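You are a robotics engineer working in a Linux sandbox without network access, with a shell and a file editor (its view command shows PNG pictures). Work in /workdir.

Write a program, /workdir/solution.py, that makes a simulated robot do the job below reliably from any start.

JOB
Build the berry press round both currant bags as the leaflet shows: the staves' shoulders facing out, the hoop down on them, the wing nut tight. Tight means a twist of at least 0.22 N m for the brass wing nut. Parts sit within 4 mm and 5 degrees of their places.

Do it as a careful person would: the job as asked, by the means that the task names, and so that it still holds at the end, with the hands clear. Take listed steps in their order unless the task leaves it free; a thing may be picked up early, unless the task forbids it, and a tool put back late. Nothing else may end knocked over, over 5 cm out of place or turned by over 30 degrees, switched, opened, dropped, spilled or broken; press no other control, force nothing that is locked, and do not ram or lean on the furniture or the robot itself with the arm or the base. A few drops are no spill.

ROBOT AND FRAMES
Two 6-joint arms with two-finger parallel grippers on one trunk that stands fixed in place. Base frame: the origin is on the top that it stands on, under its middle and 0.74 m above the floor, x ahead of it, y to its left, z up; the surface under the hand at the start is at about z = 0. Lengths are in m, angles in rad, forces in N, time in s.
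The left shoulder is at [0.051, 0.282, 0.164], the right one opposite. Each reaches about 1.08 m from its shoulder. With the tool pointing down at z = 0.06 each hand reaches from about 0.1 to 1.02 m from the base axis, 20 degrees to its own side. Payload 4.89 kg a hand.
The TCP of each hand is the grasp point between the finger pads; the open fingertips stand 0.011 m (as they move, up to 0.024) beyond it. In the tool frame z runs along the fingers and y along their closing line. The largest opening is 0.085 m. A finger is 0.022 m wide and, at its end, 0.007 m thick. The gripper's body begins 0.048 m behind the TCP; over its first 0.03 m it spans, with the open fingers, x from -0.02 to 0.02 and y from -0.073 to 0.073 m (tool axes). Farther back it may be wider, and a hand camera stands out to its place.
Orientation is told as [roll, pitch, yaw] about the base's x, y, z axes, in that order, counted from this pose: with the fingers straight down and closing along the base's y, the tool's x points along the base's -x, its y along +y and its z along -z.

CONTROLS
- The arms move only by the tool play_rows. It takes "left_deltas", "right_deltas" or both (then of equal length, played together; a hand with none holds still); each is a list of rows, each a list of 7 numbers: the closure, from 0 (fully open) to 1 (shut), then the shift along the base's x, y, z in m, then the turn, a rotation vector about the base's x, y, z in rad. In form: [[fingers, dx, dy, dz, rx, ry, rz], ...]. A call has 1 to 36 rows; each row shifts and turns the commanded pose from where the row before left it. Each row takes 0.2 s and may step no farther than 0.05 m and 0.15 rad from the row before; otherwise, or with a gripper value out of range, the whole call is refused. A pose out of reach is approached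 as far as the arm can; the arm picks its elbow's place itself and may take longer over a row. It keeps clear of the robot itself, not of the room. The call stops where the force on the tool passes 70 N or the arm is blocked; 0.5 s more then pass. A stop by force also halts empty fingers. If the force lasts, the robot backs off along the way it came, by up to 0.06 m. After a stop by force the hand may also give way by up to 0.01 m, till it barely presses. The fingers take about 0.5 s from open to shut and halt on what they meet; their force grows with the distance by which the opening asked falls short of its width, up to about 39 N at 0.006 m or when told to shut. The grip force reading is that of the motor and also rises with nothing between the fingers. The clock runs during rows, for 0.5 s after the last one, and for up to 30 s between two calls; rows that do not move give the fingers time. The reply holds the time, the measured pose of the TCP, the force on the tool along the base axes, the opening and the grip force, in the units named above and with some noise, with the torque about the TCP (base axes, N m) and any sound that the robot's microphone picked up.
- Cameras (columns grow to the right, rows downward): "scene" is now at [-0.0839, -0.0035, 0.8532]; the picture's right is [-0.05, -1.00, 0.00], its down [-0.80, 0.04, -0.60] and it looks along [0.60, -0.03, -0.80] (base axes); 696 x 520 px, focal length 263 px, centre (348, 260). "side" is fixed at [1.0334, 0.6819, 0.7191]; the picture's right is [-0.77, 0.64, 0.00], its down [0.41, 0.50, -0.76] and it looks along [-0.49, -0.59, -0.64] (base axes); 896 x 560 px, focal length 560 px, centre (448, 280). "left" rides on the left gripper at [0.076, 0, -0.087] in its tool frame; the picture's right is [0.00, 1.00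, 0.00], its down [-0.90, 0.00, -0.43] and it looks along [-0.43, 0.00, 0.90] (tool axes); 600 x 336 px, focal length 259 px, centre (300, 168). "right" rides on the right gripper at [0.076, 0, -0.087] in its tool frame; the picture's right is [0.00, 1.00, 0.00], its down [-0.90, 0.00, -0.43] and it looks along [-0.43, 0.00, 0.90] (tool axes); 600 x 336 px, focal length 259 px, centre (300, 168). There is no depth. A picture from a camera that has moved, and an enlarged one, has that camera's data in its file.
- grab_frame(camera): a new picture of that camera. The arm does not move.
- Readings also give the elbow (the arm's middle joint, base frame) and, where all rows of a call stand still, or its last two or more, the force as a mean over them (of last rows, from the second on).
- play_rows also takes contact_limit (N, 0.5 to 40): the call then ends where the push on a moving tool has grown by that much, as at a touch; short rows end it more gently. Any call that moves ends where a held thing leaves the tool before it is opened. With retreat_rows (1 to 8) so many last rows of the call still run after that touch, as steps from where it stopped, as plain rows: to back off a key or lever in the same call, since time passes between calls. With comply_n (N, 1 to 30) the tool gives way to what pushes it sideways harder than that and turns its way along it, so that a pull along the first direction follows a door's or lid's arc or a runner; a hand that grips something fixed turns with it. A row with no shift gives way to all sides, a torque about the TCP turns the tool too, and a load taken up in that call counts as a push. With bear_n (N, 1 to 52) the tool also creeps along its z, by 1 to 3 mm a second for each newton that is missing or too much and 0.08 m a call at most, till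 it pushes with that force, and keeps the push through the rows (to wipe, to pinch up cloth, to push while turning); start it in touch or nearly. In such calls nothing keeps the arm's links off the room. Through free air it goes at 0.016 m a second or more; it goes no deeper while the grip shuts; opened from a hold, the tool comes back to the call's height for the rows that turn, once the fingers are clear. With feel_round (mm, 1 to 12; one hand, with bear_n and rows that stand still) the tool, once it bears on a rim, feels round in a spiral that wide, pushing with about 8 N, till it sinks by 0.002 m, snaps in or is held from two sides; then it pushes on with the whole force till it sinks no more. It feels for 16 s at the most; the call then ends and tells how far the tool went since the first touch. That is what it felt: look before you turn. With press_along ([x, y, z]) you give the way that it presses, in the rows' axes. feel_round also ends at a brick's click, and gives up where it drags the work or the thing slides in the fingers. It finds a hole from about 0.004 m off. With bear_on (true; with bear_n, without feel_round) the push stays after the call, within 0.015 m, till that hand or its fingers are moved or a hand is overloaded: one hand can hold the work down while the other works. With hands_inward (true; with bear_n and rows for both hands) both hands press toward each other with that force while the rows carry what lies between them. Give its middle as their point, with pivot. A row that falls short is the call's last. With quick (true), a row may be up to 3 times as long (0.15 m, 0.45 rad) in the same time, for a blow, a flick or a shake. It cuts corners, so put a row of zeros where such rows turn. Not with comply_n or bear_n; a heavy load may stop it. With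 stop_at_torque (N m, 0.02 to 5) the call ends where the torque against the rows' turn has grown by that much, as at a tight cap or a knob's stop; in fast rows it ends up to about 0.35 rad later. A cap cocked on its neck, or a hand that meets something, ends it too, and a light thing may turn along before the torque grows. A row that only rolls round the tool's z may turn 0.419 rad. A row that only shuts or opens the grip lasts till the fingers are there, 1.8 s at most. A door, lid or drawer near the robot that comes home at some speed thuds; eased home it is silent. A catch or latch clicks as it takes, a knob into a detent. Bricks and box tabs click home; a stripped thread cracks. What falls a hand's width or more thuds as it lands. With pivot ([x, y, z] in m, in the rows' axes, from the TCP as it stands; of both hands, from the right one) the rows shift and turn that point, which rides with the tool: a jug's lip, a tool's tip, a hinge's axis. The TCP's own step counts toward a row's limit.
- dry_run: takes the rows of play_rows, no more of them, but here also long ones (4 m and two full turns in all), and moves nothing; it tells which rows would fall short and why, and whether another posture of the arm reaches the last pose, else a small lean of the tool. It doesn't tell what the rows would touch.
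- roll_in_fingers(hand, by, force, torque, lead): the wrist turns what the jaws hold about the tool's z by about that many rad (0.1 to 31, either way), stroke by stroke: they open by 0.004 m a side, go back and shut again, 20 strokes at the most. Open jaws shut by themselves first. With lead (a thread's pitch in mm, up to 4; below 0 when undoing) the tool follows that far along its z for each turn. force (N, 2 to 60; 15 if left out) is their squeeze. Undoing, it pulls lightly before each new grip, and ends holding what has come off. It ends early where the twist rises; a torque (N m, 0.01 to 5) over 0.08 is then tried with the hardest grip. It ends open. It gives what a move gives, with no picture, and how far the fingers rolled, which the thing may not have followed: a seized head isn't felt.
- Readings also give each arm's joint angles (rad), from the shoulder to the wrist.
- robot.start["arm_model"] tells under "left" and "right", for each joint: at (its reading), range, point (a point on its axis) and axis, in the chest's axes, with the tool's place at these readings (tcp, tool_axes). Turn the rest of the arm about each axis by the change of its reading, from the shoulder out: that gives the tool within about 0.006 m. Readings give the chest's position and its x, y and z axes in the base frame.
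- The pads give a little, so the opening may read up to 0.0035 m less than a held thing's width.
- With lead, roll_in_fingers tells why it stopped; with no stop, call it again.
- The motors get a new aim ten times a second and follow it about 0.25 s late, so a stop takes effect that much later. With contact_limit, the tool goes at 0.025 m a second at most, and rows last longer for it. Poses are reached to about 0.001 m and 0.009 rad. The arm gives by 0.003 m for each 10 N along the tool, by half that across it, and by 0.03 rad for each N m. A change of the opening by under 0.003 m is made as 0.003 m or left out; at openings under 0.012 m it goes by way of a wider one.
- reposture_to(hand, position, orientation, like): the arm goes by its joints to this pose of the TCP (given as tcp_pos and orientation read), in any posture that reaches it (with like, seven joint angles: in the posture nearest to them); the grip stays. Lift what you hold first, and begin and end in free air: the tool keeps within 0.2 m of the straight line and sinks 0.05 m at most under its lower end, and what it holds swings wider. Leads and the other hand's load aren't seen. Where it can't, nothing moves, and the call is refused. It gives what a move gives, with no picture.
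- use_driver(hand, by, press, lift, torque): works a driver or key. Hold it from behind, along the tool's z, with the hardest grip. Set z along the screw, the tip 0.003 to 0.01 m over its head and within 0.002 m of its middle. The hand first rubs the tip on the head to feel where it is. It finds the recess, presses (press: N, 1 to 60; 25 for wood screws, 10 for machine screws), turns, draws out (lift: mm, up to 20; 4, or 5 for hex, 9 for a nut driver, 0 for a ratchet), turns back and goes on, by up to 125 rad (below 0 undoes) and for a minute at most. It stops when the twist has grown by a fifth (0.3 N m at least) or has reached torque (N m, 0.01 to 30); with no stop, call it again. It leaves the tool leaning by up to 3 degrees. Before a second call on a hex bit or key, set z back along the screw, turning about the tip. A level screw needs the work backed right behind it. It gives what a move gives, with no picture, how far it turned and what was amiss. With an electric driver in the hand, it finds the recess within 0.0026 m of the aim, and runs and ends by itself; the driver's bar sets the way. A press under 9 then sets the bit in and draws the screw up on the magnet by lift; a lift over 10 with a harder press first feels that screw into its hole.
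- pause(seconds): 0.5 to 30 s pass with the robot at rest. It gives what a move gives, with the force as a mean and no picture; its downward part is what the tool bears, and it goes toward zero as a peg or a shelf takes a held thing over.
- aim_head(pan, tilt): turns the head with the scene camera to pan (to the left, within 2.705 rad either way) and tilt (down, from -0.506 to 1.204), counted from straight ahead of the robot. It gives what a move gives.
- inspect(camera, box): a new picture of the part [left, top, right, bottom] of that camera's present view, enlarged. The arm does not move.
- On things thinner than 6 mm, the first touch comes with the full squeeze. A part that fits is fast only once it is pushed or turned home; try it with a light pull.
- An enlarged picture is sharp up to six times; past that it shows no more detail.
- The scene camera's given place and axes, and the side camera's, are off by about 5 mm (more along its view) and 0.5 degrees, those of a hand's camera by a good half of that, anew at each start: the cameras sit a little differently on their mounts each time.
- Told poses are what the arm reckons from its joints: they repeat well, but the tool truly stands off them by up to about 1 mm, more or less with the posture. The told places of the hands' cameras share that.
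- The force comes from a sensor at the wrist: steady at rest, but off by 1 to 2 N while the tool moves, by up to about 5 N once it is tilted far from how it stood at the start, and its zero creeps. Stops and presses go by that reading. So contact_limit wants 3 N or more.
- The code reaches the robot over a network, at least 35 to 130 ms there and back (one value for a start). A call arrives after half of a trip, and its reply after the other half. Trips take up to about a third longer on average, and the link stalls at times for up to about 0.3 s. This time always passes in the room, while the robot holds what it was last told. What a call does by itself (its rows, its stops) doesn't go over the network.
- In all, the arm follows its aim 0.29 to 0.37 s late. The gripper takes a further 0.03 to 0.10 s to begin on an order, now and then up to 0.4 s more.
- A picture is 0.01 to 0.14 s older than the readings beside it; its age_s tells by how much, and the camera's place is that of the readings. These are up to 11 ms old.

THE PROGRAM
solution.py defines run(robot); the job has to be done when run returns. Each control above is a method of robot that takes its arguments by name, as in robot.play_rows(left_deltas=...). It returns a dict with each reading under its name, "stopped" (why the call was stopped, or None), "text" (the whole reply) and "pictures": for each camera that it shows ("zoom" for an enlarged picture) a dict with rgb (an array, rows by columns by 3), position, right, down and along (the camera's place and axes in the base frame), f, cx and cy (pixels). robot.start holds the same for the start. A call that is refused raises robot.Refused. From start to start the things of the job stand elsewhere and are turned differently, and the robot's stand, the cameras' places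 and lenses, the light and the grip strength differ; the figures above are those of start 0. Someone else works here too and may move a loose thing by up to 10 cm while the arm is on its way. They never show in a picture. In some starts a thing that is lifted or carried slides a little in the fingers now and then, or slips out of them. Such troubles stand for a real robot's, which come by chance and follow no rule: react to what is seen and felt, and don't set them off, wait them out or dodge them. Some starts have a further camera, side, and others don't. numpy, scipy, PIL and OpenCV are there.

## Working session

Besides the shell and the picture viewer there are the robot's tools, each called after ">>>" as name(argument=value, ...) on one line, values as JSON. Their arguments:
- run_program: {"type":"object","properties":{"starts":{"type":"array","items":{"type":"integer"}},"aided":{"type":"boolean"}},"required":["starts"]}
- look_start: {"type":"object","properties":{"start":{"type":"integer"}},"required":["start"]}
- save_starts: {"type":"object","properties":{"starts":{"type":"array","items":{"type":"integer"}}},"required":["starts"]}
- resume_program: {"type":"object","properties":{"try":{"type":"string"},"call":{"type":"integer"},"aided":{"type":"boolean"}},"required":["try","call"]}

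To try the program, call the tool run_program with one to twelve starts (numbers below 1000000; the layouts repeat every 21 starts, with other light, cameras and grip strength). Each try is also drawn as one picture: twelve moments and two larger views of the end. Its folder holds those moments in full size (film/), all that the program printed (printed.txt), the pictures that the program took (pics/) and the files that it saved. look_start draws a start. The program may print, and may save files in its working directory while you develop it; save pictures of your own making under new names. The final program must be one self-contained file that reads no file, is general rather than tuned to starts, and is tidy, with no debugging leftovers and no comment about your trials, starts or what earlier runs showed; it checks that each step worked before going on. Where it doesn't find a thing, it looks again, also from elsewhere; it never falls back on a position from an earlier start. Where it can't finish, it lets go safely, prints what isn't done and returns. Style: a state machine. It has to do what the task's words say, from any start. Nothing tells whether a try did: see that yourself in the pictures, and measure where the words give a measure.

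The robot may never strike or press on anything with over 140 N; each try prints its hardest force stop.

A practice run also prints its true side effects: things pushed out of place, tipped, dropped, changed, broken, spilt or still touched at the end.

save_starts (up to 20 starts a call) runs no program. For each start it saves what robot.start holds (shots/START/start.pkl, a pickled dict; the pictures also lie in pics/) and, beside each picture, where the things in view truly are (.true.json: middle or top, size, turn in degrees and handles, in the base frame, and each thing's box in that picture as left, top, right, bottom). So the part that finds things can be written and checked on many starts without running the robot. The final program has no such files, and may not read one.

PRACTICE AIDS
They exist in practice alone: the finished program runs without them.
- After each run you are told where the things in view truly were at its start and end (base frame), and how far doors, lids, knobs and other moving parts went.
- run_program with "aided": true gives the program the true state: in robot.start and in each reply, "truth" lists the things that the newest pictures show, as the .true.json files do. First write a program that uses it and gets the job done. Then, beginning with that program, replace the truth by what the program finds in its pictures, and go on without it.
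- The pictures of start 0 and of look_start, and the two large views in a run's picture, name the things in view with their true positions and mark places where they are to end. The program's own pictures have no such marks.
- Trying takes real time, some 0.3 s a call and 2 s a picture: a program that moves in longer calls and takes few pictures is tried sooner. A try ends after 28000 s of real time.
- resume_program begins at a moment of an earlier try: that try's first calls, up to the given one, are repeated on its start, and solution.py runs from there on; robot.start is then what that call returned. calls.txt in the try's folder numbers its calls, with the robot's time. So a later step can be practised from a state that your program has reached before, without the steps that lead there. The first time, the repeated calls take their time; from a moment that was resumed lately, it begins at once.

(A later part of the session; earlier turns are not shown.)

```bash
cd /workdir && cat src/50_find.py
```

```text
# ---------------------------------------------------------------- finding the parts

VOXEL = 4 * MM
FOUND, LIKELY, STILL_THERE = 0.5, 0.44, 0.4
TABLE_FRONT, TABLE_SIDE, MAT_SIDE = 0.71, 0.68, 0.305


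def ramp(value, low, high):
    return np.clip((value - low) / (high - low), 0, 1)


def on_table(points):
    """Whether points lie over the table, counted from its middle line."""
    return (points[..., 0] < TABLE_FRONT) & (np.abs(points[..., 1]) < TABLE_SIDE)


def colours(view):
    """For each material, how much each pixel looks like it. The table's wood is the reference."""
    logs = cv2.GaussianBlur(np.log(view.rgb.astype(np.float32) + 5), (0, 0), 1.3)
    red, green, blue = logs.transpose(2, 0, 1)
    tones = np.stack([logs.mean(2), red - blue, 2 * green - red - blue])
    spots = view.on_level(np.indices(view.size).T[::4, ::4], 0)
    few = tones[:, ::4, ::4]
    wood = (few[1] > 0.3) & (few[2] > -0.3) & (spots[..., 0] < 0.68) & (np.abs(spots[..., 1]) < 0.66)
    light, warm, green = tones - np.median(few[:, wood | ~wood.any()], axis=1)[:, None, None]
    yellow = green - 0.16 * warm - 0.06 * light
    plain = (wood & (np.abs(yellow[::4, ::4]) < 0.06)).astype(np.float32)
    around, weight = (cv2.GaussianBlur(image, (0, 0), 20) for image in (plain * yellow[::4, ::4], plain))
    yellow -= cv2.resize(np.minimum(around / (weight + 0.05), 0.01), tuple(view.size))
    return {"oak": ramp(yellow, 0.025, 0.06) * ramp(warm, -0.3, -0.15) * ramp(green, 0.3, 0.2),
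            "beech": ramp(yellow, 0.04, 0.08) * ramp(warm, -0.55, -0.45) * ramp(green, 0.3, 0.2),
            "walnut": ramp(green + 0.1 * light, -0.06, -0.12) * ramp(green, -0.45, -0.3) * ramp(warm, -0.6, -0.45),
            "muslin": ramp(warm, -0.9, -0.75) * ramp(warm, -0.25, -0.35) * ramp(light, -0.5, -0.1),
            "iron": ramp(warm, -0.95, -0.8) * ramp(warm, -0.3, -0.45) * ramp(green, 0.03, -0.02) * ramp(light, 0.2, -0.1),
            "brass": ramp(green, 0.15, 0.3) * ramp(warm, -0.4, -0.2)}


def outline(view, items):
    """The pixels that the posed shapes cover."""
    mask = np.zeros(view.rgb.shape[:2], np.uint8)
    for shape, frame in items:
        for solid in shape.solids:
            corners = carry(frame, solid.corners)
            if view.local(corners)[:, 2].min() > 5 * MM:
                cv2.fillConvexPoly(mask, cv2.convexHull(np.round(view.project(corners)).astype(np.int32)), 1)
    return cv2.dilate(mask, np.ones((5, 5), np.uint8)) > 0


class Kind:
    """One kind of part. `rests` are the ways it can lie, the usual ones first; `twins` are turns that leave it the same."""

    def __init__(self, name, shape, colour, count, usual, unusual=(), twins=(), tilts=(), step=10):
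        self.name, self.shape, self.colour, self.count = name, shape, colour, count
        self.usual, self.rests, self.twins = list(usual), [*usual, *unusual], [np.eye(3), *twins]
        self.tilts, self.step = tilts, step
        draw = np.random.default_rng(0).uniform
        cloud = draw(shape.corners.min(0) - 10 * MM, shape.corners.max(0) + 10 * MM, (20000, 3))
        depth = shape.distance(cloud)
        self.inside, self.around = cloud[depth < -0.7 * MM][:90], cloud[(depth > 4 * MM) & (depth < 9 * MM)][:150]

    def attitudes(self, wide):
        leans = [turn(angle * DEG * axis) for angle in (self.tilts if not wide else (15, 30, 45))
                 for axis in layer(circle(1, 8 if wide else 4), 0)]
        return [rot_z(yaw * DEG) @ lean @ rest for rest in (self.rests if wide else self.usual)
                for lean in (np.eye(3), *leans) for yaw in range(0, 360, 15 if wide else self.step)]


HALF_TURN = rot_z(np.pi)
UPRIGHT = np.eye(3)
THICKNESSES = [(BOARD, 12 * MM), (PLATE, 6 * MM), (NUT, 22 * MM)]
ON_SIDES = [rot_y(np.pi / 2), rot_y(-np.pi / 2), rot_x(np.pi / 2), rot_x(-np.pi / 2)]
KINDS = {kind.name: kind for kind in (
    Kind("bag", BAG, "muslin", 2, [UPRIGHT], ON_SIDES[2:], tilts=(11, 21)),
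    Kind("stave", STAVE, "oak", 10, [UPRIGHT, *ON_SIDES]),
    Kind("hoop", HOOP, "iron", 1, [UPRIGHT], twins=[HALF_TURN], step=6),
    Kind("board", BOARD, "beech", 2, [UPRIGHT], [rot_x(np.pi / 2), rot_x(np.pi)], tilts=(11, 21)),
    Kind("block", BLOCK, "walnut", 2, [UPRIGHT], [rot_y(np.pi / 2)], twins=[HALF_TURN], tilts=(11, 21)),
    Kind("plate", PLATE, "iron", 1, [UPRIGHT], [rot_x(np.pi / 2), rot_x(np.pi)], twins=[HALF_TURN], tilts=(11, 21)),
    Kind("nut", NUT, "brass", 1, [UPRIGHT], [rot_x(np.pi / 2), rot_x(np.pi)], twins=[HALF_TURN]))}


class Part(Thing):
    def __init__(self, kind, frame):
        super().__init__(kind.shape, frame)
        self.kind = kind
        self.placings, self.parked, self.failed_grasps = 0, False, []


def items(things):
    return [(thing.shape, thing.frame) for thing in things]


def nearby(things, point, reach):
    return [thing for thing in things if np.linalg.norm(thing.middle - point) < thing.shape.radius + reach]


def neighbours(part, parts):
    """The shapes and poses of the other parts that may hide a part."""
    return items(other for other in nearby(parts, part.middle, 0.2) if other is not part)


def first(pair):
    return pair[0]


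def look_alikes(shape, frame):
    """The other poses in which a part's body fills nearly the same room.

    A stave may have its shoulder turned round or at the other end, and a flat part on the table may lie upside down.
    """
    if shape is STAVE:
        flips = [HALF_TURN] + [rot_x(np.pi), rot_y(np.pi)] * int(abs(frame[2, 2]) < 0.9)
        return [frame @ pose(shape.middle, flip) @ pose(-shape.middle) for flip in flips]
    flipped = [frame @ pose(UP * thickness, rot_z(yaw * DEG) @ rot_y(np.pi))
               for flat, thickness in THICKNESSES if flat is shape for yaw in (-8, 0, 8)]
    return [frame for frame in flipped if -2 * MM < carry(frame, shape.corners)[:, 2].min() < 30 * MM]


def by_seam(views, frame, others):
    """A bag's pose, turned end over end if the views tell so: its two ends differ only by the stitches on the top."""
    flipped, votes = frame @ pose(BAG.middle, rot_y(np.pi)) @ pose(-BAG.middle), 0
    for view, (sign, guess) in itertools.product(views, ((1, frame), (-1, flipped))):
        points = carry(guess, SEAM)
        pixels = view.project(points)
        if unit(view.eye - points[0]) @ guess[:3, 2] > 0.4 and (view.holds(pixels) & view.unhidden(points, others)).mean() > 0.8:
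            tones = sample(view.tones(1), pixels[None])[0].mean(1)
            dashes = (ndimage.grey_closing(tones, 17) - tones).reshape(5, -1).max(1)
            votes += sign if np.median(dashes) > 0.08 else -sign
    return frame if votes >= 0 else flipped


def polish(views, shape, frame, others):
    """Fits the pose and those that look nearly the same. Gives the best score and pose."""
    def fitted(guess):
        result = fit(views, shape, guess, others)
        return edge_score(views, shape, result, others), result

    best = fitted(frame)
    guesses, lengthwise = [best[1], *look_alikes(shape, best[1])], np.outer(np.arange(-24, 25, 1.5) * MM, best[1][:3, 2])
    return max([best, *(fitted(slide(views, shape, guess, lengthwise, MM, others)[1]) for guess in guesses)], key=first)


def locate(views, shape, frame, reach, turns, step=4 * MM):
    """Finds a large thing that stands level within `reach` of a pose, at one of the turns (degrees)."""
    for shifts, angles, slack in ((square_grid(reach, step), turns, 0.8 * step),
                                  (square_grid(2 * step, step / 3), np.arange(-3, 3.1, 0.75), step / 4)):
        frame = max((slide(views, shape, frame @ pose(axes=rot_z(angle * DEG)), shifts, slack) for angle in angles), key=first)[1]
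    frame = fit(views, shape, frame, reaches=(2, 1.5, 1), give=FLAT)
    return edge_score(views, shape, frame), frame


class Search:
    """Looks for parts in a box of space that several views show. `middle` is the y of the table's middle line."""

    def __init__(self, views, low, high, middle):
        self.views, self.low = views, np.array(low)
        self.size = np.ceil((np.array(high) - low) / VOXEL).astype(int)
        self.colours = [colours(view) for view in views]
        self.floors = [~on_table(view.on_level(np.indices(view.size).T, 0) - middle * Y_AXIS) for view in views]
        points = (self.low + VOXEL * np.indices(self.size).reshape(3, -1).T).astype(np.float32)
        self.pixels = []
        for view in views:
            pixels = np.round(view.project(points)).astype(np.int32)
            self.pixels.append(np.where(view.holds(pixels), pixels[:, 1] * view.size[0] + pixels[:, 0], -1))

    def evidence(self, colour, known, overhang=False):
        """For each voxel, the share of the views that show the colour there and can't explain it."""
        alike = {"oak", "beech"} if colour in ("oak", "beech") else {colour}
        same = [thing for thing in known if thing.shape is LEAFLET or isinstance(thing, Part) and thing.kind.colour in alike]
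        total, count = 0.0, 0.5
        for view, maps, floor, pixels in zip(self.views, self.colours, self.floors, self.pixels):
            weight = np.where(outline(view, items(thing for thing in known if isinstance(thing, Part))), maps[colour], 1)
            weight[outline(view, view.hand + items(same)) | floor & (not overhang)] = 0
            total = total + np.append(weight * maps[colour], np.float32(0))[pixels]
            count = count + np.append(weight, np.float32(0))[pixels]
        return ((total / count) ** 2).reshape(self.size)

    def guesses(self, kind, evidence, spot, floors, wide):
        """The poses near a spot that fill the evidence best, with their lowest points at one of the floors."""
        pad = int(2 * kind.shape.radius / VOXEL) + 8
        local = np.pad(evidence, pad)[spot[0]:spot[0] + 2 * pad + 1, spot[1]:spot[1] + 2 * pad + 1]
        strides = np.array([local.shape[1] * local.shape[2], local.shape[2], 1])
        local, reach = local.ravel(), 0.8 * kind.shape.radius
        shifts = np.round(square_grid(reach, VOXEL) / VOXEL).astype(int)
        shifts = shifts[np.linalg.norm(shifts, axis=1) * VOXEL <= reach]
        shifts = np.vstack([shifts + [0, 0, floor] for floor in np.unique(np.round(floors / VOXEL).astype(int))])
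        cells = (shifts + pad) @ strides
        ranked = []
        for axes in kind.attitudes(wide):
            lowest = (kind.shape.corners @ axes[2]).min()
            frame = pose(-axes @ kind.shape.middle * [1, 1, 0] - UP * lowest, axes)
            inside, around = (carry(frame, points) for points in (kind.inside, kind.around))
            inside, around = (np.round((points - self.low * UP) / VOXEL).astype(int) @ strides
                              for points in (inside, around[around[:, 2] > 0]))
            rough = np.argsort(-local[cells[:, None] + inside[:12]].sum(1))[:150]
            worth = local[cells[rough, None] + inside].mean(1) - local[cells[rough, None] + around].mean(1)
            where = (self.low + VOXEL * np.array([*spot, 0])) * [1, 1, 0] + VOXEL * shifts[rough[worth.argmax()]]
            ranked.append((worth.max(), shifted(frame, where)))
        return sorted(ranked, key=first, reverse=True)

    def match(self, kind, guesses, known):
        """The guess that the pictures' edges bear out best, with its score."""
        others = items(nearby([thing for thing in known if isinstance(thing, Part)], guesses[0][1][:3, 3], 0.15))
        shifts = np.vstack([square_grid(6 * MM, 2 * MM) + [0, 0, z * MM] for z in (-8, -4, 0, 4)])
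        slid = sorted((slide(self.views, kind.shape, frame, shifts, 1.2 * MM, others) for _, frame in guesses[:40]),
                      key=first, reverse=True)
        fits = [fit(self.views, kind.shape, frame, others, reaches=(3, 2, 1.5)) for _, frame in slid[:6]]
        best = max(fits, key=lambda frame: edge_score(self.views, kind.shape, frame, others))
        return polish(self.views, kind.shape, best, others)

    def find(self, kind, count, known, wide=False):
        """Up to `count` parts of a kind that aren't known yet."""
        rows, columns = np.indices(self.size[:2])
        found, tried = [], np.zeros(rows.shape, bool)
        for _ in range(count + 6):
            evidence = self.evidence(kind.colour, known + found)
            blobs = (ndimage.gaussian_filter(evidence, 1.2) - ndimage.uniform_filter(evidence, (25, 25, 3))).max(2)
            if kind.colour == "muslin" and not wide:
                blobs[ndimage.binary_dilation(ndimage.minimum_filter(evidence.max(2), 22) > 0.3, iterations=24)] = 0
            spot = np.unravel_index(np.where(tried, 0, blobs).argmax(), blobs.shape)
            floors = np.array([0, 8, 16]) * MM
            if wide:
                under = Ground(known).heights(self.low + VOXEL * np.array([*spot, 0]) + square_grid(0.02, 0.01))
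                floors = np.append(floors, np.minimum(under, self.low[2] + VOXEL * self.size[2] - 0.04))
            guesses = self.guesses(kind, evidence, spot, floors, wide)
            score, frame = self.match(kind, guesses, known + found) if guesses[0][0] > 0.08 else (0, None)
            note('      search', kind.name, wide, blobs[spot], guesses[0][0], score, level=2)  # dev
            if score > (FOUND if guesses[0][0] < 0.43 else LIKELY) and not overlaps(Part(kind, frame), known + found):
                found.append(Part(kind, frame))
                if len(found) == count:
                    break
            else:
                tried |= np.hypot(rows - spot[0], columns - spot[1]) * VOXEL < 0.6 * kind.shape.radius
        return found

    def cloth(self, known):
        """The largest white heap that is no bag, or None."""
        tall = [thing for thing in known if carry(thing.frame, thing.shape.corners)[:, 2].max() > 0.045]
        solid = self.evidence("muslin", tall, overhang=True)[..., :int((0.1 - self.low[2]) / VOXEL)] > 0.6
        labels, count = ndimage.label(ndimage.binary_opening(solid, np.ones((4, 4, 2))))
        sizes = np.bincount(labels.ravel())[1:]
        if not count or sizes.max() < 3000:
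            return None
        points = self.low + VOXEL * np.argwhere(labels == sizes.argmax() + 1)
        points = np.vstack([points, points * [1, 1, 0] - 0.03 * UP]) / MM
        return Thing(Shape([points[ConvexHull(points).vertices]], spacing=200, skin=15), np.eye(4), soft=8)


def overlaps(part, things):
    """Whether a part would sink into the table, into another part, or under the floor of the press's dish."""
    points = carry(part.frame, part.kind.inside)
    sunk = points[:, 2] < 0
    for thing in nearby(things, part.middle, part.shape.radius):
        if isinstance(thing, Part) or thing.shape is BASE:
            sunk |= thing.shape.distance(carry(inverse(thing.frame), points)) < (-11 * MM if thing.shape is BASE else 0)
    return sunk.mean() > 0.15
```

```bash
cd /workdir && cat src/60_plan.py
```

```text
# ---------------------------------------------------------------- grasps (mm, in each part's frame)

STEEPEST = 62 * DEG
APPROACH = 30 * MM


class Grasp:
    """The tool's pose on a part, the width between the pads, and how well it holds (1 at best)."""

    def __init__(self, frame, width, worth=1.0):
        self.frame, self.width, self.worth = frame, width, worth


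def pinches(tip, closing, approach, width, worth):
    """The two grasps, one for each side that the camera can be on, with the fingertips round `tip`."""
    tcp = np.array(tip) * MM - fingertip(width * MM) * approach
    return [Grasp(pose(tcp, np.column_stack([np.cross(way, approach), way, approach])), width * MM, worth)
            for way in (closing, -closing)]


def from_above(spots, floor, closing, width, leans):
    """Grasps round each (x, y, worth) that reach down to `floor` and lean about the closing line."""
    grasps = []
    for (x, y, worth), lean in itertools.product(spots, leans):
        approach = turn(closing * lean * DEG) @ -UP
        tip = np.array([x, y, floor + 11 * abs(np.sin(lean * DEG))]) + 5 * approach * [1, 1, 0]
        grasps += pinches(tip, closing, approach, width, worth - abs(lean) / 150)
    return grasps


def all_round(middles, closing, width, bites):
    """Grasps from every side, with the fingertips by each bite beyond a middle."""
    start = np.roll(closing, 1)
    return [grasp for middle, bite, angle in itertools.product(middles, bites, range(0, 360, 15))
            for approach in [turn(closing * angle * DEG) @ start]
            for grasp in pinches(middle + bite * approach, closing, approach, width, 1 - (max(bites) - bite) / 40)]


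def in_sight(grasps):
    """Prefers the grasps whose camera looks at a tall part from the side."""
    return [Grasp(grasp.frame, grasp.width, grasp.worth * (1 if grasp.frame[2, 0] < 0 else 0.6)) for grasp in grasps]


def facing_in(grasps):
    """The grasps whose camera is on the side of the part's middle, where the fingers don't hide it."""
    return [grasp for grasp in grasps if grasp.frame[:2, 0] @ grasp.frame[:2, 3] < 0]


def flush(shape, grasp):
    """Whether the fingers close on the faces that the grasp means, and not on a wider piece of the part."""
    return shape.distance(carry(grasp.frame, hand_points(grasp.width + 2 * MM))).min() > 0


def both_signs(values):
    return sorted({sign * value for value in values for sign in (1, -1)})


LEANS = both_signs((0, 10, 15, 20, 25, 30, 35))
FITTING = {
    "bag": from_above([(x, 28.3, 1.42 - abs(x) / 50) for x in both_signs((20, 22, 25))], 42, Y_AXIS, 42, LEANS[1:-1]),
    "stave": in_sight(from_above([(-3, y, 1 - abs(y) / 30) for y in (-4, 0, 4)], 76, X_AXIS, 12, LEANS)),
    "hoop": facing_in(from_above([(88, 0, 1), (-88, 0, 1)], 1, Y_AXIS, 14, LEANS)),
    "board": from_above([(x, 28, 1 - abs(x) / 100) for x in both_signs((0, 6, 12, 18, 24))], 14, Y_AXIS, 14, LEANS),
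    "block": from_above([(x, 0, 1.2 - abs(x) / 100) for x in both_signs((20, 23, 27, 31))], 5, Y_AXIS, 24, LEANS),
    "plate": [grasp for yaw in range(0, 180, 36) for grasp in from_above([(0, 0, 1)], 7.5, rot_z(yaw * DEG)[1], 31, [0])],
    "nut": from_above([(0, 0, 1)], 4, Y_AXIS, 31, [0])}
SHIFTING = {
    "bag": all_round([(x, 29, 35) for x in (-15, 0, 15)], Y_AXIS, 43.6, (-18, -8)) + all_round([(0, 28, 35)], UP, 70, (0, 8)),
    "stave": (all_round([(0, 0, 38), (0, 0, 50), (0, 0, 62), (-3, 0, 76)], Y_AXIS, 30, (-3, 0, 4, 8))
              + all_round([(0, 0, 38), (0, 0, 50), (0, 0, 60)], X_AXIS, 18, (0, 5, 10))),
    "hoop": FITTING["hoop"] + [grasp for yaw in range(30, 360, 20) for spot in [rot_z(yaw * DEG)[0]]
                               for grasp in from_above([(*73.8 * spot[:2], 0.8)], 2, spot, 4, [0])],
    "board": (all_round([(x, 28, 20) for x in (-25, 0, 25)], Y_AXIS, 14, (0, 5)) + all_round([(0, 28, 14)], UP, 28, (0, 6))
              + all_round([(0, 31.9, 6)], Y_AXIS, 47.8, (0, 4))
              + all_round([(-30, 14, 6), (0, 14, 6), (30, 14, 6), (-18, 45, 6), (0, 48, 6), (18, 45, 6)], UP, 12, (0, 4))),
    "block": [grasp for closing in (Y_AXIS, UP) for grasp in all_round([(x, 0, 12) for x in (-25, 0, 25)], closing, 24, (0, 6))],
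    "plate": (all_round([(0, 0, 12)], Y_AXIS, 32, (0, 4)) + all_round([(0, 0, 18)], Y_AXIS, 32, (0, 4))
              + all_round([(x, 0, 3) for x in (-28, 0, 28)], Y_AXIS, 35.6, (-2, 1))
              + all_round([(-32, 0, 3), (32, 0, 3)], UP, 6, (0, 4))),
    "nut": (all_round([(0, 0, 11)], Y_AXIS, 31, (-2, 2, 7)) + all_round([(0, 0, 11)], UP, 22, (0, 6))
            + all_round([(-33, 0, 20), (33, 0, 20)], Y_AXIS, 6.4, (0, 6)))}
SHIFTING = {name: [grasp for grasp in grasps if flush(KINDS[name].shape, grasp)] for name, grasps in SHIFTING.items()}


# ---------------------------------------------------------------- choosing a grasp

SLACKS = np.array([16, 10, 6, 3]) * MM
IN_HAND = np.ones(1), np.zeros(1)


def way_out(tool):
    """The most upward direction in which the open fingers slide off what is between them."""
    return unit(UP - tool[2, 1] * tool[:3, 1])


def tools_at(frame, grasps):
    return frame @ np.array([grasp.frame for grasp in grasps])


def hand_room(ground, tools, grasps, slacks):
    """For each tool pose, how freely the hand opens and leaves (0: not at all, 1: easily), and the opening's best slack."""
    merit, slack = np.zeros(len(grasps)), np.zeros(len(grasps))
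    widths = np.array([grasp.width for grasp in grasps])
    backed = np.array([shifted(tool, APPROACH * way_out(tool)) for tool in tools])
    for width in np.unique(widths):
        index = np.flatnonzero(widths == width)
        closed = ground.clearance(spread(tools[index], hand_points(width)))
        index, closed = index[closed > 0], closed[closed > 0]
        for extra in slacks:
            opening = min(width + extra, WIDEST)
            room = np.min([closed, *(ground.clearance(spread(frames[index], hand_points(opening))) for frames in (tools, backed))], 0)
            value = np.minimum(room, opening / 2 - width / 2) + 0.1 * room
            better = (room > 0) & (value > merit[index])
            merit[index[better]], slack[index[better]] = value[better], extra
    return np.sqrt(np.minimum(merit / (6 * MM), 1.3)), slack


def rated(arm, frame, grasps, ground, slacks=SLACKS):
    """How well each grasp suits a part at a pose (0: not at all), and by how much more to open for it."""
    merit, slack = np.zeros(len(grasps)), np.zeros(len(grasps))
    tools = tools_at(frame, grasps)
    index = np.flatnonzero((-tools[:, 2, 2] > np.cos(STEEPEST)) & (np.abs(tools[:, 2, 1]) < 0.83))
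    for lift in (0, 0.05, 0.11):
        if len(index):
            lifted = np.array([shifted(tool, lift * UP) for tool in tools[index]])
            index = index[arm_room(arm, lifted, ground, arm.other.parking) > 0]
    if len(index):
        merit[index], slack[index] = hand_room(ground, tools[index], [grasps[k] for k in index], slacks)
    return merit, slack


def pick_rating(arm, part, grasps, ground):
    """Rates grasps where a part is now. Those near one that has failed on it count less."""
    merit, slack = rated(arm, part.frame, grasps, ground)
    for k in np.flatnonzero(merit):
        alike = sum(np.dot(apart(grasps[k].frame, failed.frame), (1 / 0.02, 1 / 0.6)) < 1 for failed in part.failed_grasps)
        merit[k] *= grasps[k].worth * 0.5 ** alike
    return merit, slack


def slides_off(shape, frame, grasp, slack):
    """Whether the open hand comes onto the part without touching it."""
    tool = frame @ grasp.frame
    points = hand_points(grasp.width + max(slack, 6 * MM))
    points = carry(inverse(frame), np.vstack([carry(shifted(tool, share * APPROACH * way_out(tool)), points) for share in (0, 0.4, 1)]))
    near = points[np.linalg.norm(points - shape.middle, axis=1) < shape.radius + 2 * MM]
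    return not len(near) or shape.distance(near).min() > 1.2 * MM


class Transfer:
    """A grasp that takes a part from where it is to a goal.

    `slot` is its place in the press. Without one the goal is a spot on the table, or a meeting
    in the air where the other hand takes the part with the grasp `onward`.
    """

    def __init__(self, grasp, pick_slack, goal, place_slack, merit, slot=None, onward=None):
        self.grasp, self.pick_slack, self.goal, self.place_slack = grasp, pick_slack, goal, place_slack
        self.merit, self.slot, self.onward, self.tries = merit, slot, onward, 0


def best_transfer(arm, part, grasps, goals, ground, picks):
    """The best transfer of a part to one of the goals, given as (slot, pose), or None."""
    pick, pick_slack = picks
    index = np.flatnonzero(pick)
    options = []
    for slot, goal in goals if len(index) else ():
        place, place_slack = rated(arm, goal, [grasps[k] for k in index], ground, SLACKS[1:])
        options += [Transfer(grasps[k], pick_slack[k], goal, slack, pick[k] * merit * (0.3 if ground.give else 1), slot)
                    for k, merit, slack in zip(index, place, place_slack) if merit > 0]
    for option in sorted(options, key=lambda option: -option.merit):
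        if ((not option.pick_slack or slides_off(part.shape, part.frame, option.grasp, option.pick_slack))
                and slides_off(part.shape, option.goal, option.grasp, option.place_slack)):
            return option
    return None


def standing(shape, axes):
    """The pose of a shape that rests on the origin."""
    return pose(-axes @ shape.middle * [1, 1, 0] - UP * (shape.corners @ axes[2]).min(), axes)


def free_poses(arm, ground, shape, rest, count=6):
    """For the level spots on the arm's side of the press with the most room round them, the poses that fit there."""
    middle = next(thing.frame[1, 3] for thing in ground.things if thing.shape is BASE)
    spots = np.array([(x, middle + arm.side * y, 0) for x in np.arange(0.36, 0.62, 0.015) for y in np.arange(0.12, 0.52, 0.015)])
    spots[:, 2] = ground.heights(spots)
    frames, fits = [standing(shape, rot_z(yaw * DEG) @ rest) for yaw in range(0, 360, 30)], []
    for frame in frames:
        under = spots[:, None] + thinned(carry(frame, shape.skin) * [1, 1, 0], 4 * MM)
        rise = ground.heights(under, MARGINS[-1]).max(1) - MARGINS[-1] - ground.heights(under).min(1)
        fits.append((rise < MM) & (spots[:, 2] < 10 * MM))
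    crowd = sum(np.maximum(ground.heights(spots[:, None] + layer(circle(reach, 48), 0), MARGINS[-1]) - 0.03, 0).mean(1) / reach
                for reach in (0.04, 0.07, 0.1, 0.14))
    cost = crowd + 0.3 * np.linalg.norm(spots[:, :2] - [0.52, middle + 0.3 * arm.side], axis=1) - 0.2 * np.mean(fits, axis=0)
    chosen = []
    for k in np.argsort(cost):
        if len(chosen) < count and any(fit[k] for fit in fits) and all(np.linalg.norm(spots[k] - spots[j]) > 0.05 for j in chosen):
            chosen.append(k)
    return [[shifted(frame, spots[k]) for frame, fit in zip(frames, fits) if fit[k]] for k in chosen]


def suit(grasps, rest):
    """Which grasps can set a part down on a rest."""
    tools = tools_at(pose(axes=rest), grasps)
    return (-tools[:, 2, 2] > np.cos(STEEPEST)) & (np.abs(tools[:, 2, 1]) < 0.2)


def onward_grasps(kind, rest):
    """The grasps that take a part on from a rest: into the press if it is upright, else to a more upright rest."""
    if rest[2, 2] > 0.9:
        return FITTING[kind.name]
    grasps = SHIFTING[kind.name]
    useful = np.any([suit(grasps, other) for other in kind.rests if other[2, 2] > rest[2, 2] + 0.5], axis=0)
    return list(itertools.compress(grasps, useful & suit(grasps, rest)))


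def set_down(arm, part, grasps, picks, things, lowest=-2):
    """A transfer to a free spot that leaves the part as upright as it can, and easy to take on from there, or None.

    Only rests that are more upright than `lowest` count (1: upright, 0: on a side, -1: upside down).
    """
    ground = Ground(things)
    for rest in sorted(part.kind.rests, key=lambda rest: -rest[2, 2]):
        merit, onward = picks[0] * suit(grasps, rest) * (rest[2, 2] > lowest), onward_grasps(part.kind, rest)
        merit[np.argsort(-merit)[40:]] = 0
        for goals in free_poses(arm, ground, part.shape, rest) if merit.any() and onward else ():
            promises = [rated(arm, goal, onward, ground)[0].max() for goal in goals]
            goals = [(None, goal) for goal, promise in zip(goals, promises) if promise > 0.7 * max(promises)]
            transfer = best_transfer(arm, part, grasps, goals, ground, (merit, picks[1]))
            if transfer:
                return transfer
    return None


# ---------------------------------------------------------------- passing a part from hand to hand

DRAWN_BACK = pose([0, 0, -0.15])
HANDS_APART = 14 * MM
MEETINGS = np.array([pose(spot, axes) for spot in itertools.product((0.45, 0.55), (-0.15, 0, 0.15), (0.28, 0.36))
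                     for axes in Rotation.random(400, random_state=0).as_matrix()])


@functools.lru_cache(maxsize=None)
def hand_models(width):
    """A hand that holds a width, as a search tree, and the points that it sweeps as it opens and draws back."""
    swept = [hand_points(width + slack) - back * UP for slack, back in ((0, 0), (SLACKS[0], 0), (SLACKS[0], 0.03))]
    return cKDTree(hand_points(width)), thinned(np.vstack(swept), 6 * MM)


def hand_gap(one, other):
    """The least gap between two hands while a part passes from one's grasp to the other's."""
    return min(hand_models(a.width)[0].query(carry(inverse(a.frame) @ b.frame, hand_models(b.width)[1]),
                                             distance_upper_bound=0.03)[0].min() for a, b in ((one, other), (other, one)))


def meeting(arm, hold, take, ground):
    """A pose of the part at which both arms reach their grasps and can draw back from them, or None."""
    sides = [(arm, MEETINGS @ hold.frame), (arm.other, MEETINGS @ take.frame)]
    reached = np.all([posture(each.side, frames, -0.2)[0] for each, tools in sides for frames in (tools, tools @ DRAWN_BACK)], 0)
    awkward = np.maximum(sides[0][1][:, 2, 2], sides[1][1][:, 2, 2]) + MEETINGS[:, 2, 3]
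    for k in sorted(np.flatnonzero(reached), key=awkward.__getitem__)[:150]:
        if all(arm_room(each, tools[k:k + 1] @ DRAWN_BACK, ground, others[k])[0] > 10 * MM
               and ground.depth(spread(np.array([tools[k], tools[k] @ DRAWN_BACK]), hand_points(WIDEST)), TRAVEL_MARGIN).max() < -0.02
               for (each, tools), (_, others) in (sides, sides[::-1])):
            return MEETINGS[k]
    return None


def pass_on(arm, part, grasps, picks, things):
    """A transfer to a meeting with the other hand, which takes the part so that it can stand it upright, or None."""
    def free_to_pass(grasp, frame, slack):
        head_on = pose(axes=DOWN) @ inverse(grasp.frame)
        return slides_off(part.shape, frame, grasp, slack) and slides_off(part.shape, head_on, grasp, SLACKS[0])

    holds = [k for k in np.flatnonzero(picks[0]) if free_to_pass(grasps[k], part.frame, picks[1][k])]
    if not holds:
        return None
    ground, takes = Ground(things), FITTING[part.kind.name] + SHIFTING[part.kind.name]
    takes = [grasp for grasp in itertools.compress(takes, suit(takes, UPRIGHT)) if free_to_pass(grasp, np.eye(4), SLACKS[1])]
    spots = [goals[k] for goals in free_poses(arm.other, ground, part.shape, UPRIGHT, 1) for k in (0, len(goals) // 2)]
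    worths = np.max([np.zeros(len(takes)), *(rated(arm.other, spot, takes, ground, SLACKS[1:2])[0] for spot in spots)], axis=0)
    pairs = [(picks[0][k] * worth * take.worth * (1 - take.frame[2, 2]) / 2, k, take)
             for k in holds for take, worth in zip(takes, worths) if worth > 0 and take.frame[:3, 2] @ grasps[k].frame[:3, 2] < 0.4]
    free = (pair for pair in sorted(pairs, key=first, reverse=True)[:2000] if hand_gap(grasps[pair[1]], pair[2]) > HANDS_APART)
    for merit, k, take in itertools.islice(free, 20):
        goal = meeting(arm, grasps[k], take, ground)
        if goal is not None:
            return Transfer(grasps[k], picks[1][k], goal, SLACKS[0], merit, onward=take)
    return None
```

```bash
cd /workdir && cat src/65_place.py
```

```text
# ---------------------------------------------------------------- the workplace

SOCKET_TURNS = np.array([pose(axes=rot_z(k * 36 * DEG)) for k in range(10)])
PLACES = {
    "bag": [pose([0, 0, 30 * MM], axes) for axes in (UPRIGHT, HALF_TURN)],
    "stave": list(SOCKET_TURNS @ pose([67 * MM, 0, 30 * MM])),
    "hoop": [pose([0, 0, 105 * MM])],
    "board": [pose([0, 0, 100 * MM], axes) for axes in (UPRIGHT, HALF_TURN)],
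    "block": [pose([x * MM, 0, 128 * MM], rot_z(np.pi / 2)) for x in (-25, 25)],
    "plate": [pose([0, 0, 152 * MM])],
    "nut": [pose([0, 0, 170 * MM])]}

UNSEEN = Thing(Shape([box(300, 750, -700, 700, 0, 200)], spacing=200, skin=30), np.eye(4))
SURVEY = [(0.44, 0.56, 0.42), (0.30, 0.33, 0.32), (0.44, 0.30, 0.30), (0.57, 0.33, 0.32), (0.44, 0.04, 0.18)]
ELSEWHERE = [(0, 0, 0, 0.54), (0.04, -0.05, -0.05, 0.5), (0.02, 0.05, 0.04, 0.42), (0.06, -0.1, 0, 0.5)]
ROUND_BASE = [(0, 0, 0), (-0.13, 0, 0), (0, 0.14, -1.5), (0.12, 0, -2.4), (0, -0.11, 1.4), (0.08, 0.1, 0)]
SETTLED = np.array([20 * MM, 20 * MM, 0.3 * MM, 0.1 * DEG, 0.1 * DEG, 20 * DEG])


class Setback(Exception):
    """A step did not go as planned. The job frees the hand, looks round and carries on from what it sees."""


class Stuck(Exception):
    """The job cannot go on."""


def follow_part(views, part, others, reach=5 * MM, give=LOOSE):
    """Fits a part near where it was. Gives the score and the pose, which is turned round if that fits clearly better."""
    def fitted(guess, doubt=0.0):
        frame = fit(views, part.shape, guess, others, reaches=(2.5, 1.5, 1, 1), give=give)
        return edge_score(views, part.shape, frame, others) - doubt, frame

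    others = neighbours(part, others)
    slid = slide(views, part.shape, part.frame, square_grid(reach, 1.25 * MM), 0.8 * MM, others)[1]
    best = max(fitted(part.frame), fitted(slid), key=first)
    return max([best, *(fitted(guess, 0.06) for guess in look_alikes(part.shape, best[1]))], key=first)


def along_rib(views, frame):
    """Of the ten turns at which the base's sockets fit, the one at which its rib and its spout fit too."""
    return max(frame @ SOCKET_TURNS, key=lambda option: slide(views, RIB_AND_SPOUT, option, square_grid(2 * MM, MM), MM)[0])


class Workplace:
    """What is known of the table, and the ways to look at it and to move over it."""

    def __init__(self, robot):
        self.robot = robot
        self.left, self.right = Arm(robot, "left"), Arm(robot, "right")
        self.left.other, self.right.other = self.right, self.left
        self.behind = Thing(BEHIND, np.eye(4))
        self.leaflet = self.base = self.cloth = None
        self.mats, self.loose, self.built = {}, [], {}
        self.arm, self.part, self.held = self.right, None, None
        self.rounds = 0

    # ------------------------------------------------------------ what is known

    def parts(self):
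        return [*self.loose, *self.built.values()]

    def missing(self, name):
        return KINDS[name].count - sum(part.kind.name == name for part in self.parts())

    def things(self, but=None):
        things = [self.behind, self.leaflet, self.base, self.cloth, *self.mats.values(), *self.parts()]
        return [thing for thing in things if thing is not None and thing is not but] + [UNSEEN] * (len(self.mats) < 2)

    def ground(self, give=0.0):
        return Ground(self.things(but=self.part if self.held is not None else None), give)

    def move_base(self, frame):
        frame = pose([*frame[:2, 3], 0], rot_z(heading(frame[:, 0])))
        for part in self.built.values():
            part.frame = frame @ inverse(self.base.frame) @ part.frame
        self.base.frame = frame

    def forget(self, part):
        self.loose = [other for other in self.loose if other is not part]

    def open_slots(self, name):
        return [slot for slot in range(len(PLACES[name])) if (name, slot) not in self.built]

    def misfit(self, part, slot):
        """How far a part is from a place: distance and angle."""
        place = self.base.frame @ PLACES[part.kind.name][slot]
        angle = min(apart(part.frame, place @ pose(axes=twin))[1] for twin in part.kind.twins)
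        return np.linalg.norm(part.middle - carry(place, part.shape.middle)), angle

    # ------------------------------------------------------------ moving about

    def points(self, arm):
        load = [carry(self.held, self.part.shape.skin)] if self.held is not None and arm is self.arm else []
        return np.vstack([hand_points(arm.width), *load])

    def try_to_go(self, arm, end, give=0.0):
        frames = route(arm, self.ground(give), arm.pose, end, self.points(arm))
        if frames is None:
            note("no route", arm.name, end[:3, 3])  # dev
            return False
        stopped = arm.follow(frames)
        if stopped or apart(arm.pose, end)[0] > 8 * MM:
            raise Setback(f"the {arm.name} arm did not arrive: {stopped}")
        return True

    def go(self, arm, *ends):
        """Goes to the first of the poses to which there is a way."""
        for end in ends:
            there = np.dot(apart(arm.pose, end), (1, 0.2)) < 3 * MM
            if there or self.try_to_go(arm, end) or self.try_to_go(arm, end, BOLD):
                return
        raise Setback(f"there is no way for the {arm.name} arm")

    def raised(self, arm, tool, least=0.0):
        """The pose over `tool` from which the hand and its load can travel."""
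        return shifted(tool, UP * max(least, self.ground().depth(carry(tool, self.points(arm)), TRAVEL_MARGIN)))

    def clear_away(self, arm):
        """Makes way for an arm: the other one goes to its parking place."""
        if apart(arm.other.pose, arm.other.parking)[0] > 0.01:
            self.go(arm.other, arm.other.parking, arm.other.waiting)

    def stand_by(self):
        for arm in (self.arm, self.arm.other):
            self.go(arm, arm.waiting)

    # ------------------------------------------------------------ the leaflet

    def find_leaflet(self):
        """Finds the leaflet's stand in the head's picture. It keeps its known place while the arms hide it."""
        view = View(self.robot.grab_frame(camera="scene")["pictures"]["scene"])
        shifts = square_grid(0.17, 5 * MM)
        slid = sorted((slide([view], LEAFLET, pose([0.27, 0, 0], rot_z(angle * DEG)), shifts, 4 * MM)
                       for angle in range(-20, 21, 2)), key=first, reverse=True)
        fits = [fit([view], LEAFLET, frame, reaches=(8, 5, 3, 3), give=FLAT) for _, frame in slid[:4]]
        if self.leaflet is None or slid[0][0] > FOUND:
            self.leaflet = Thing(LEAFLET, max(fits, key=lambda frame: edge_score([view], LEAFLET, frame)), soft=0)
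        note("leaflet", slid[0][0], self.leaflet.frame[:2, 3], heading(self.leaflet.frame[:, 0]) / DEG)  # dev

    def leaflet_grips(self, shift):
        """The arms and their poses on the leaflet's top edge that serve for a shift, the freest first."""
        frame, behind, options = self.leaflet.frame, Ground([self.behind]), []
        down = unit(frame[:3, :3] @ [143, 0, -267.5])
        for arm, along, lean in itertools.product((self.left, self.right), np.arange(0, 0.191, 0.01), range(-30, 31, 10)):
            closing = arm.side * unit(np.cross(down, frame[:3, 1]))
            approach = np.cos(lean * DEG) * down - arm.side * np.sin(lean * DEG) * frame[:3, 1]
            grip = pose(carry(frame, [-0.144, arm.side * along, 0.267]) + 5 * MM * down,
                        np.column_stack([np.cross(closing, approach), closing, approach]))
            tools = np.array([shifted(grip, share * shift - back * down) for share in (0, 1) for back in (0, 0.05)])
            if arm.side * (2 * frame[1, 3] + shift[1]) <= 0.02 and arm_room(arm, tools, behind, arm.other.pose).min() > 0:
                room = (behind.distance(posture(arm.side, tools)[1]) - BALLS).min()
                options.append((room - abs(lean) * 0.1 * MM, arm, grip, tools[1]))
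        return [option[1:] for option in sorted(options, key=first, reverse=True)[:20]]

    def drag_leaflet(self, shift):
        """Takes the leaflet's stand by its top edge and shifts it. Tells whether an arm had a way to do so."""
        self.stand_by()
        for arm, grip, backed in self.leaflet_grips(shift):
            if self.try_to_go(arm, backed):
                self.arm = arm
                arm.set_width(0.05)
                arm.move(grip, 0.08, contact_limit=8)
                arm.set_width(0)
                arm.move(shifted(arm.pose, shift), 0.05, contact_limit=15)
                self.leaflet.frame = shifted(self.leaflet.frame, (arm.pose - grip)[:3, 3] * [1, 1, 0])
                arm.set_width(0.04)
                arm.move(shifted(arm.pose, (backed - grip)[:3, 3]), 0.1)
                self.go(arm, arm.waiting)
                return True
        return False

    def slide_leaflet(self, goal):
        """Slides the leaflet's stand to a place, in stages where no grip serves for the whole way."""
        for _ in range(5):
            shift = goal - self.leaflet.frame[:3, 3]
            if np.linalg.norm(shift) < 12 * MM or not any(self.drag_leaflet(share * shift) for share in (1, 0.5, 0.25)):
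                break
            self.find_leaflet()

    # ------------------------------------------------------------ looking round

    def survey_views(self, arm):
        """Views of an arm's side of the table, from other places in each round."""
        self.clear_away(arm)
        views = []
        for x, y, aim in SURVEY:
            *shift, ahead = ELSEWHERE[self.rounds % len(ELSEWHERE)]
            eye = (np.array([x, y, 0.5]) + shift) * [1, arm.side, 1]
            if self.try_to_go(arm, looking(eye, [ahead, arm.side * aim, 0])):
                if arm.width < 0.08:
                    arm.set_width(WIDEST)
                views.append(arm.wide_view())
        if len(views) < 2:
            raise Setback(f"the {arm.name} arm cannot look round")
        return views

    def basket(self):
        """The base with the staves that stand in it."""
        return Group([(BASE, np.eye(4)), *((STAVE, PLACES[name][slot]) for name, slot in self.built if name == "stave")])

    def refit_base(self, views, reach=5 * MM):
        """Fits the base near where it was. Tells whether it is there."""
        score, frame = follow_part(views, Thing(self.basket(), self.base.frame), self.parts(), reach, SETTLED)
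        note("  base", score, (frame - self.base.frame)[:3, 3] / MM, wrap(heading(frame[:, 0]) - heading(self.base.frame[:, 0])) / DEG)  # dev
        if score > STILL_THERE:
            self.move_base(frame)
        return score > STILL_THERE

    def find_base(self, views):
        if self.base is not None and self.refit_base(views[-3:], 10 * MM):
            return
        score, frame = locate(views[-3:], self.basket(), pose([0.48, 0, 0]), 0.2, range(0, 360 if self.built else 36, 6))
        note("base", score, frame[:2, 3], heading(frame[:, 0]) / DEG)  # dev
        if score < 0.25:
            raise Setback("the press's base is not in sight")
        if self.built:
            self.move_base(min(frame @ SOCKET_TURNS, key=lambda frame: apart(frame, self.base.frame)[1]))
        else:
            self.base = Thing(BASE, along_rib(views, frame))

    def calibrate_camera(self, arm, views):
        """Finds how the camera sits on its mount, from views all round the base."""
        middle = self.base.frame[:3, 3] + 0.06 * UP
        close = [arm.view((125, 70, 475, 266)) for x, y, swing in ROUND_BASE
                 if self.try_to_go(arm, looking(middle + [x, arm.side * y, 0.33], middle, arm.side * swing))]
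        frame, mount = calibrate(close + views[-3:], BASE, self.base.frame)
        note("mount", arm.name, len(close), mount[:3, 3] / MM, turn_vector(mount[:3, :3]) / DEG, edge_score(close, BASE, frame), frame[:2, 3], heading(frame[:, 0]) / DEG)  # dev
        if edge_score(close, BASE, frame) < 0.6:
            self.base = None
            raise Setback("the press's base does not look as it should")
        self.move_base(frame if self.built else along_rib(close, frame))
        arm.mount = mount
        for view in views:
            view.camera = view.told @ mount

    def audit(self, views):
        """Counts the parts of the latest step as loose if the views don't show them in their places."""
        latest = next((name for name in reversed(KINDS) if len(self.open_slots(name)) < KINDS[name].count), None)
        for (name, slot), part in list(self.built.items()):
            if name == latest and name != "nut":
                score, frame = follow_part(views, part, self.parts(), 2.5 * MM, SETTLED)
                note("  audit", name, slot, score, apart(frame, part.frame)[1] / DEG)  # dev
                if score < 0.3 or apart(frame, part.frame)[1] > 90 * DEG:
                    part.frame = frame
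                    self.loose.append(self.built.pop((name, slot)))

    def take_stock(self, arm, views):
        """Finds the mat, the loose parts and the cloth on an arm's side of the table."""
        usual = ("bag", "stave", "plate") if arm is self.right else ("nut", "hoop", "board", "block")
        names = KINDS if len(self.mats) == 2 else usual
        shape = TRAY if arm is self.left else RACK
        self.mats[arm.name] = Thing(shape, locate(views, shape, pose([0.51, 0.31 * arm.side, 0]), 0.16, range(-14, 15, 2))[1])
        for part in [part for part in self.loose if part.middle[1] * arm.side > -0.05]:
            score, part.frame = follow_part(views, part, self.parts())
            note("  again", part.kind.name, score, level=2)  # dev
            if score < STILL_THERE:
                self.forget(part)
        middle = self.mats[arm.name].frame[1, 3] - arm.side * MAT_SIDE
        low, high = sorted((middle + arm.side * (TABLE_SIDE + 0.02), middle - arm.side * 0.14))
        search = Search(views, [0.16, low, -8 * MM], [TABLE_FRONT, high, 0.22 if self.built else 0.12], middle)
        for wide, name in itertools.product((False, True), names):
            if self.missing(name):
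                self.loose += search.find(KINDS[name], self.missing(name), self.things(), wide)
        if arm is self.right:
            self.cloth = search.cloth(self.things(but=self.cloth))
        note("stock", arm.name, "missing", {name: self.missing(name) for name in KINDS if self.missing(name)})  # dev
        show("stock", views[len(views) // 2], [self.base, self.mats[arm.name], *self.parts(), *filter(None, [self.cloth])])  # dev
```

```bash
cd /workdir && sed -n 1,185p src/70_job.py
```

```text
# ---------------------------------------------------------------- the job

class Way:
    """How a part comes down to its place (mm).

    It passes the spindle's tip `aside` of its aim, goes slowly over the last `entry`, and is safe to
    let go once it is within `caught` of its seat.
    """

    def __init__(self, entry, caught, aim=(0, 0, 0), aside=0):
        self.entry, self.caught, self.aim, self.aside = entry * MM, caught * MM, pose(np.array(aim) * MM), aside * MM


WAYS = {"bag": Way(18, 7, (0, 0.8, 0), 4), "stave": Way(20, 11), "hoop": Way(26, 12), "board": Way(30, 7, (0, 0.5, 0), 4),
        "block": Way(6, 6), "plate": Way(48, 8), "nut": Way(22, 8, (0, 0, 11))}
ONTO_TABLE = Way(6, 100)
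FEELERS = layer(circle(2 * MM, 6), 0)

RESTING = np.array([5 * MM, 5 * MM, 0.3 * MM, 0.5 * DEG, 0.5 * DEG, 5 * DEG])
MEASURED = np.array([5 * MM, 5 * MM, MM, 0.5 * DEG, 0.5 * DEG, 5 * DEG])
FIRM = np.array([MM, 1.5 * MM, MM, 2 * DEG, 0.7 * DEG, 3 * DEG])
SLID = np.array([2 * MM, MM, 2 * MM, 2 * DEG, 5 * DEG, 2 * DEG])

STROKE = 2.9
HUB_FLATS = np.array([-36, 0, 36, 144, 180, 216]) * DEG
SNUG, TIGHT = 0.25, 0.37
MOST_TRANSFERS, MOST_STROKES, MOST_SETBACKS = 80, 40, 10


class Job(Workplace):
    """The state machine. Each state does one thing and returns the next state."""

    def __init__(self, robot):
        super().__init__(robot)
        self.transfer = self.way_back = self.leaflet_home = self.trouble = None
        self.transfers = self.strokes = self.setbacks = self.refuges = 0
        self.leaflet_aside, self.idle_twist, self.tight = 0.0, 0.0, False

    def run(self, state):
        while state:
            try:
                state = state()
            except Exception as trouble:
                note("!!", type(trouble).__name__, trouble, level=0)  # dev
                if not isinstance(trouble, (Setback, Stuck)): note(traceback.format_exc(), level=0)  # dev
                self.setbacks += 1
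                if self.trouble is None and (isinstance(trouble, Stuck) or self.setbacks > MOST_SETBACKS):
                    self.trouble, self.setbacks = trouble, MOST_SETBACKS
                state = self.recover if self.setbacks <= MOST_SETBACKS + 5 else self.report

    # ------------------------------------------------------------ getting ready

    def begin(self):
        for arm in (self.left, self.right):
            if arm.pose[2, 3] < 0.4:
                arm.move(shifted(arm.pose, UP * (0.4 - arm.pose[2, 3])))
        return self.make_room

    def make_room(self):
        """Slides the leaflet between the shoulders, where the upper arms pass it on both sides, or off a part beside it."""
        self.find_leaflet()
        frame, working = self.leaflet.frame, self.arm
        if self.leaflet_home is None:
            self.leaflet_home = frame[:3, 3]
        corners = carry(frame, [[-0.115, y, 0.215] for y in (-0.21, 0.21)])
        sideways = (self.leaflet_aside - corners[:, 1].mean()) / frame[1, 1] * frame[:3, 1]
        self.slide_leaflet(frame[:3, 3] + sideways + X_AXIS * max(0.14 - corners[:, 0].min() - sideways[0], 0))
        self.arm = working
        return self.survey

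    def survey(self):
        """Looks over the table, first on the side where the work was, and again from elsewhere if parts are missing."""
        for _ in range(2):
            self.rounds += bool(self.mats)
            for arm in (self.arm, self.arm.other):
                self.arm, views = arm, self.survey_views(arm)
                self.find_base(views)
                if arm.mount is UNKNOWN_MOUNT:
                    self.calibrate_camera(arm, views)
                self.audit(views)
                self.take_stock(arm, views)
                if not any(self.missing(name) for name in KINDS):
                    return self.choose
        return self.choose

    # ------------------------------------------------------------ planning a step

    def choose(self):
        """Takes the next step of the leaflet and picks a part, an arm and a grasp for it."""
        checkpoint(self)  # dev
        name = next((name for name in KINDS if self.open_slots(name)), None)
        if self.tight or self.trouble:
            return self.tidy
        if name is None:
            return self.return_to_nut
        self.transfers += 1
        if self.transfers > MOST_TRANSFERS:
            raise Stuck(f"the {name} does not go to its place")
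        parts = sorted((part for part in self.loose if part.kind.name == name),
                       key=lambda part: (tilt_of(part.frame) > 40 * DEG, np.linalg.norm(part.middle - self.base.middle)))
        if not parts:
            raise Setback(f"no {name} is in sight")
        strays = [part for part in self.loose if np.linalg.norm((part.middle - self.base.frame[:3, 3])[:2]) < 0.11]
        blockers = sorted((part for part in nearby(self.loose, parts[0].middle, 0.1) if part not in parts),
                          key=lambda part: np.linalg.norm(part.middle - parts[0].middle))
        toppled = [part for part in parts if tilt_of(part.frame) > 25 * DEG]
        fit_in, shift = self.plan_fitting, self.plan_shifting
        urgent = [([part for part in strays if part in parts], fit_in), (strays, shift)]
        for stage in (urgent, [(parts, fit_in), (parts, shift), (toppled, self.plan_passing), (blockers, shift)]):
            for give, (candidates, plan), rank in itertools.product((0.0, BOLD), stage, (0, 1)):
                if self.pick_best(candidates, plan, rank, give):
                    note("==", self.part.kind.name, self.transfer.slot, self.arm.name, self.part.middle, "merit", self.transfer.merit, self.transfer.pick_slack / MM, self.transfer.place_slack / MM, "give", give, "t", self.arm.reply["clock"])  # dev
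                    return self.approach
        middle = parts[0].middle
        if not self.leaflet_aside and LEAFLET.distance(carry(inverse(self.leaflet.frame), middle)) < 0.1:
            self.arm = self.left if middle[1] > 0 else self.right
            self.leaflet_aside = -0.09 * self.arm.side
            return self.make_room
        raise Setback(f"no {name} can be reached")

    def pick_best(self, parts, plan, rank, give):
        """Plans for each part with its nearer (rank 0) or its farther arm, and keeps the best plan."""
        options = []
        for part in parts:
            nearer = self.left if part.middle[1] + 0.1 * self.arm.side > self.base.frame[1, 3] else self.right
            arm = nearer.other if rank else nearer
            transfer = plan(arm, part, give)
            if transfer:
                options.append((transfer.merit / (1 + len(part.failed_grasps)), arm, part, transfer))
                if options[-1][0] > 0.6:
                    break
        if options:
            _, self.arm, self.part, self.transfer = max(options, key=first)
        return bool(options)

    def plan_fitting(self, arm, part, give):
        """A transfer into the press, the far places first. A tight way in serves where there is no free one."""
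        kind, grasps, things = part.kind, FITTING[part.kind.name], self.things(but=part)
        aims = {slot: self.base.frame @ PLACES[kind.name][slot] @ WAYS[kind.name].aim for slot in self.open_slots(kind.name)}
        slots = sorted(aims, key=lambda slot: arm.side * carry(aims[slot], kind.shape.middle)[1])
        picks = pick_rating(arm, part, grasps, Ground(things, give))
        for ground, some in itertools.product((Ground(things), Ground(things, BOLD)), (slots[:2], slots[2:])):
            goals = [(slot, aims[slot] @ pose(axes=twin)) for slot in some for twin in kind.twins]
            transfer = best_transfer(arm, part, grasps, goals, ground, picks)
            if transfer:
                return transfer
        return None

    def plan_shifting(self, arm, part, give):
        """A transfer to a free spot. A part that was set down there before has to end more upright."""
        grasps, things = SHIFTING[part.kind.name], self.things(but=part)
        picks = pick_rating(arm, part, grasps, Ground(things, give))
        return set_down(arm, part, grasps, picks, things, np.round(part.frame[2, 2]) + (0.5 if part.parked else -0.5))

    def plan_passing(self, arm, part, give):
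        """A transfer to the other hand, for a part that one hand cannot stand upright."""
        grasps, things = SHIFTING[part.kind.name], self.things(but=part)
        return pass_on(arm, part, grasps, pick_rating(arm, part, grasps, Ground(things, give)), things)

    # ------------------------------------------------------------ looking closely

    def confirm(self, views, reach):
        """Measures the part in close views. The newest one has to show it there by itself."""
        part = self.part
        score, frame = follow_part(views, part, self.parts(), reach, RESTING if len(views) < 2 else MEASURED)
        newest = edge_score(views[-1:], part.shape, frame, neighbours(part, self.parts()))
        note("  seen", score, "newest", newest, (carry(frame, part.shape.middle) - part.middle) / MM, apart(frame, part.frame)[1] / DEG, "tilt", tilt_of(frame) / DEG, "z", carry(frame, part.shape.corners)[:, 2].min() / MM)  # dev
        if score < STILL_THERE or newest < 0.33:
            show("lost", views[-1], [part], self.parts())  # dev
            self.forget(part)
            raise Setback(f"the {part.kind.name} is not where it was")
        part.frame = by_seam(views, frame, neighbours(part, self.parts())) if part.shape is BAG else frame

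    def look_at_part(self):
        return self.arm.close_view(self.part.shape, self.part.frame)

    def look_at_base(self):
        view = self.arm.close_view(BASE, self.base.frame)
        if not any(self.refit_base([view], reach * MM) for reach in (5, 15)):
            show("nobase", view, [self.base], self.parts())  # dev
            raise Setback("the press's base is not where it was")
        show("base", view, [self.base, *self.built.values(), self.part])  # dev
```

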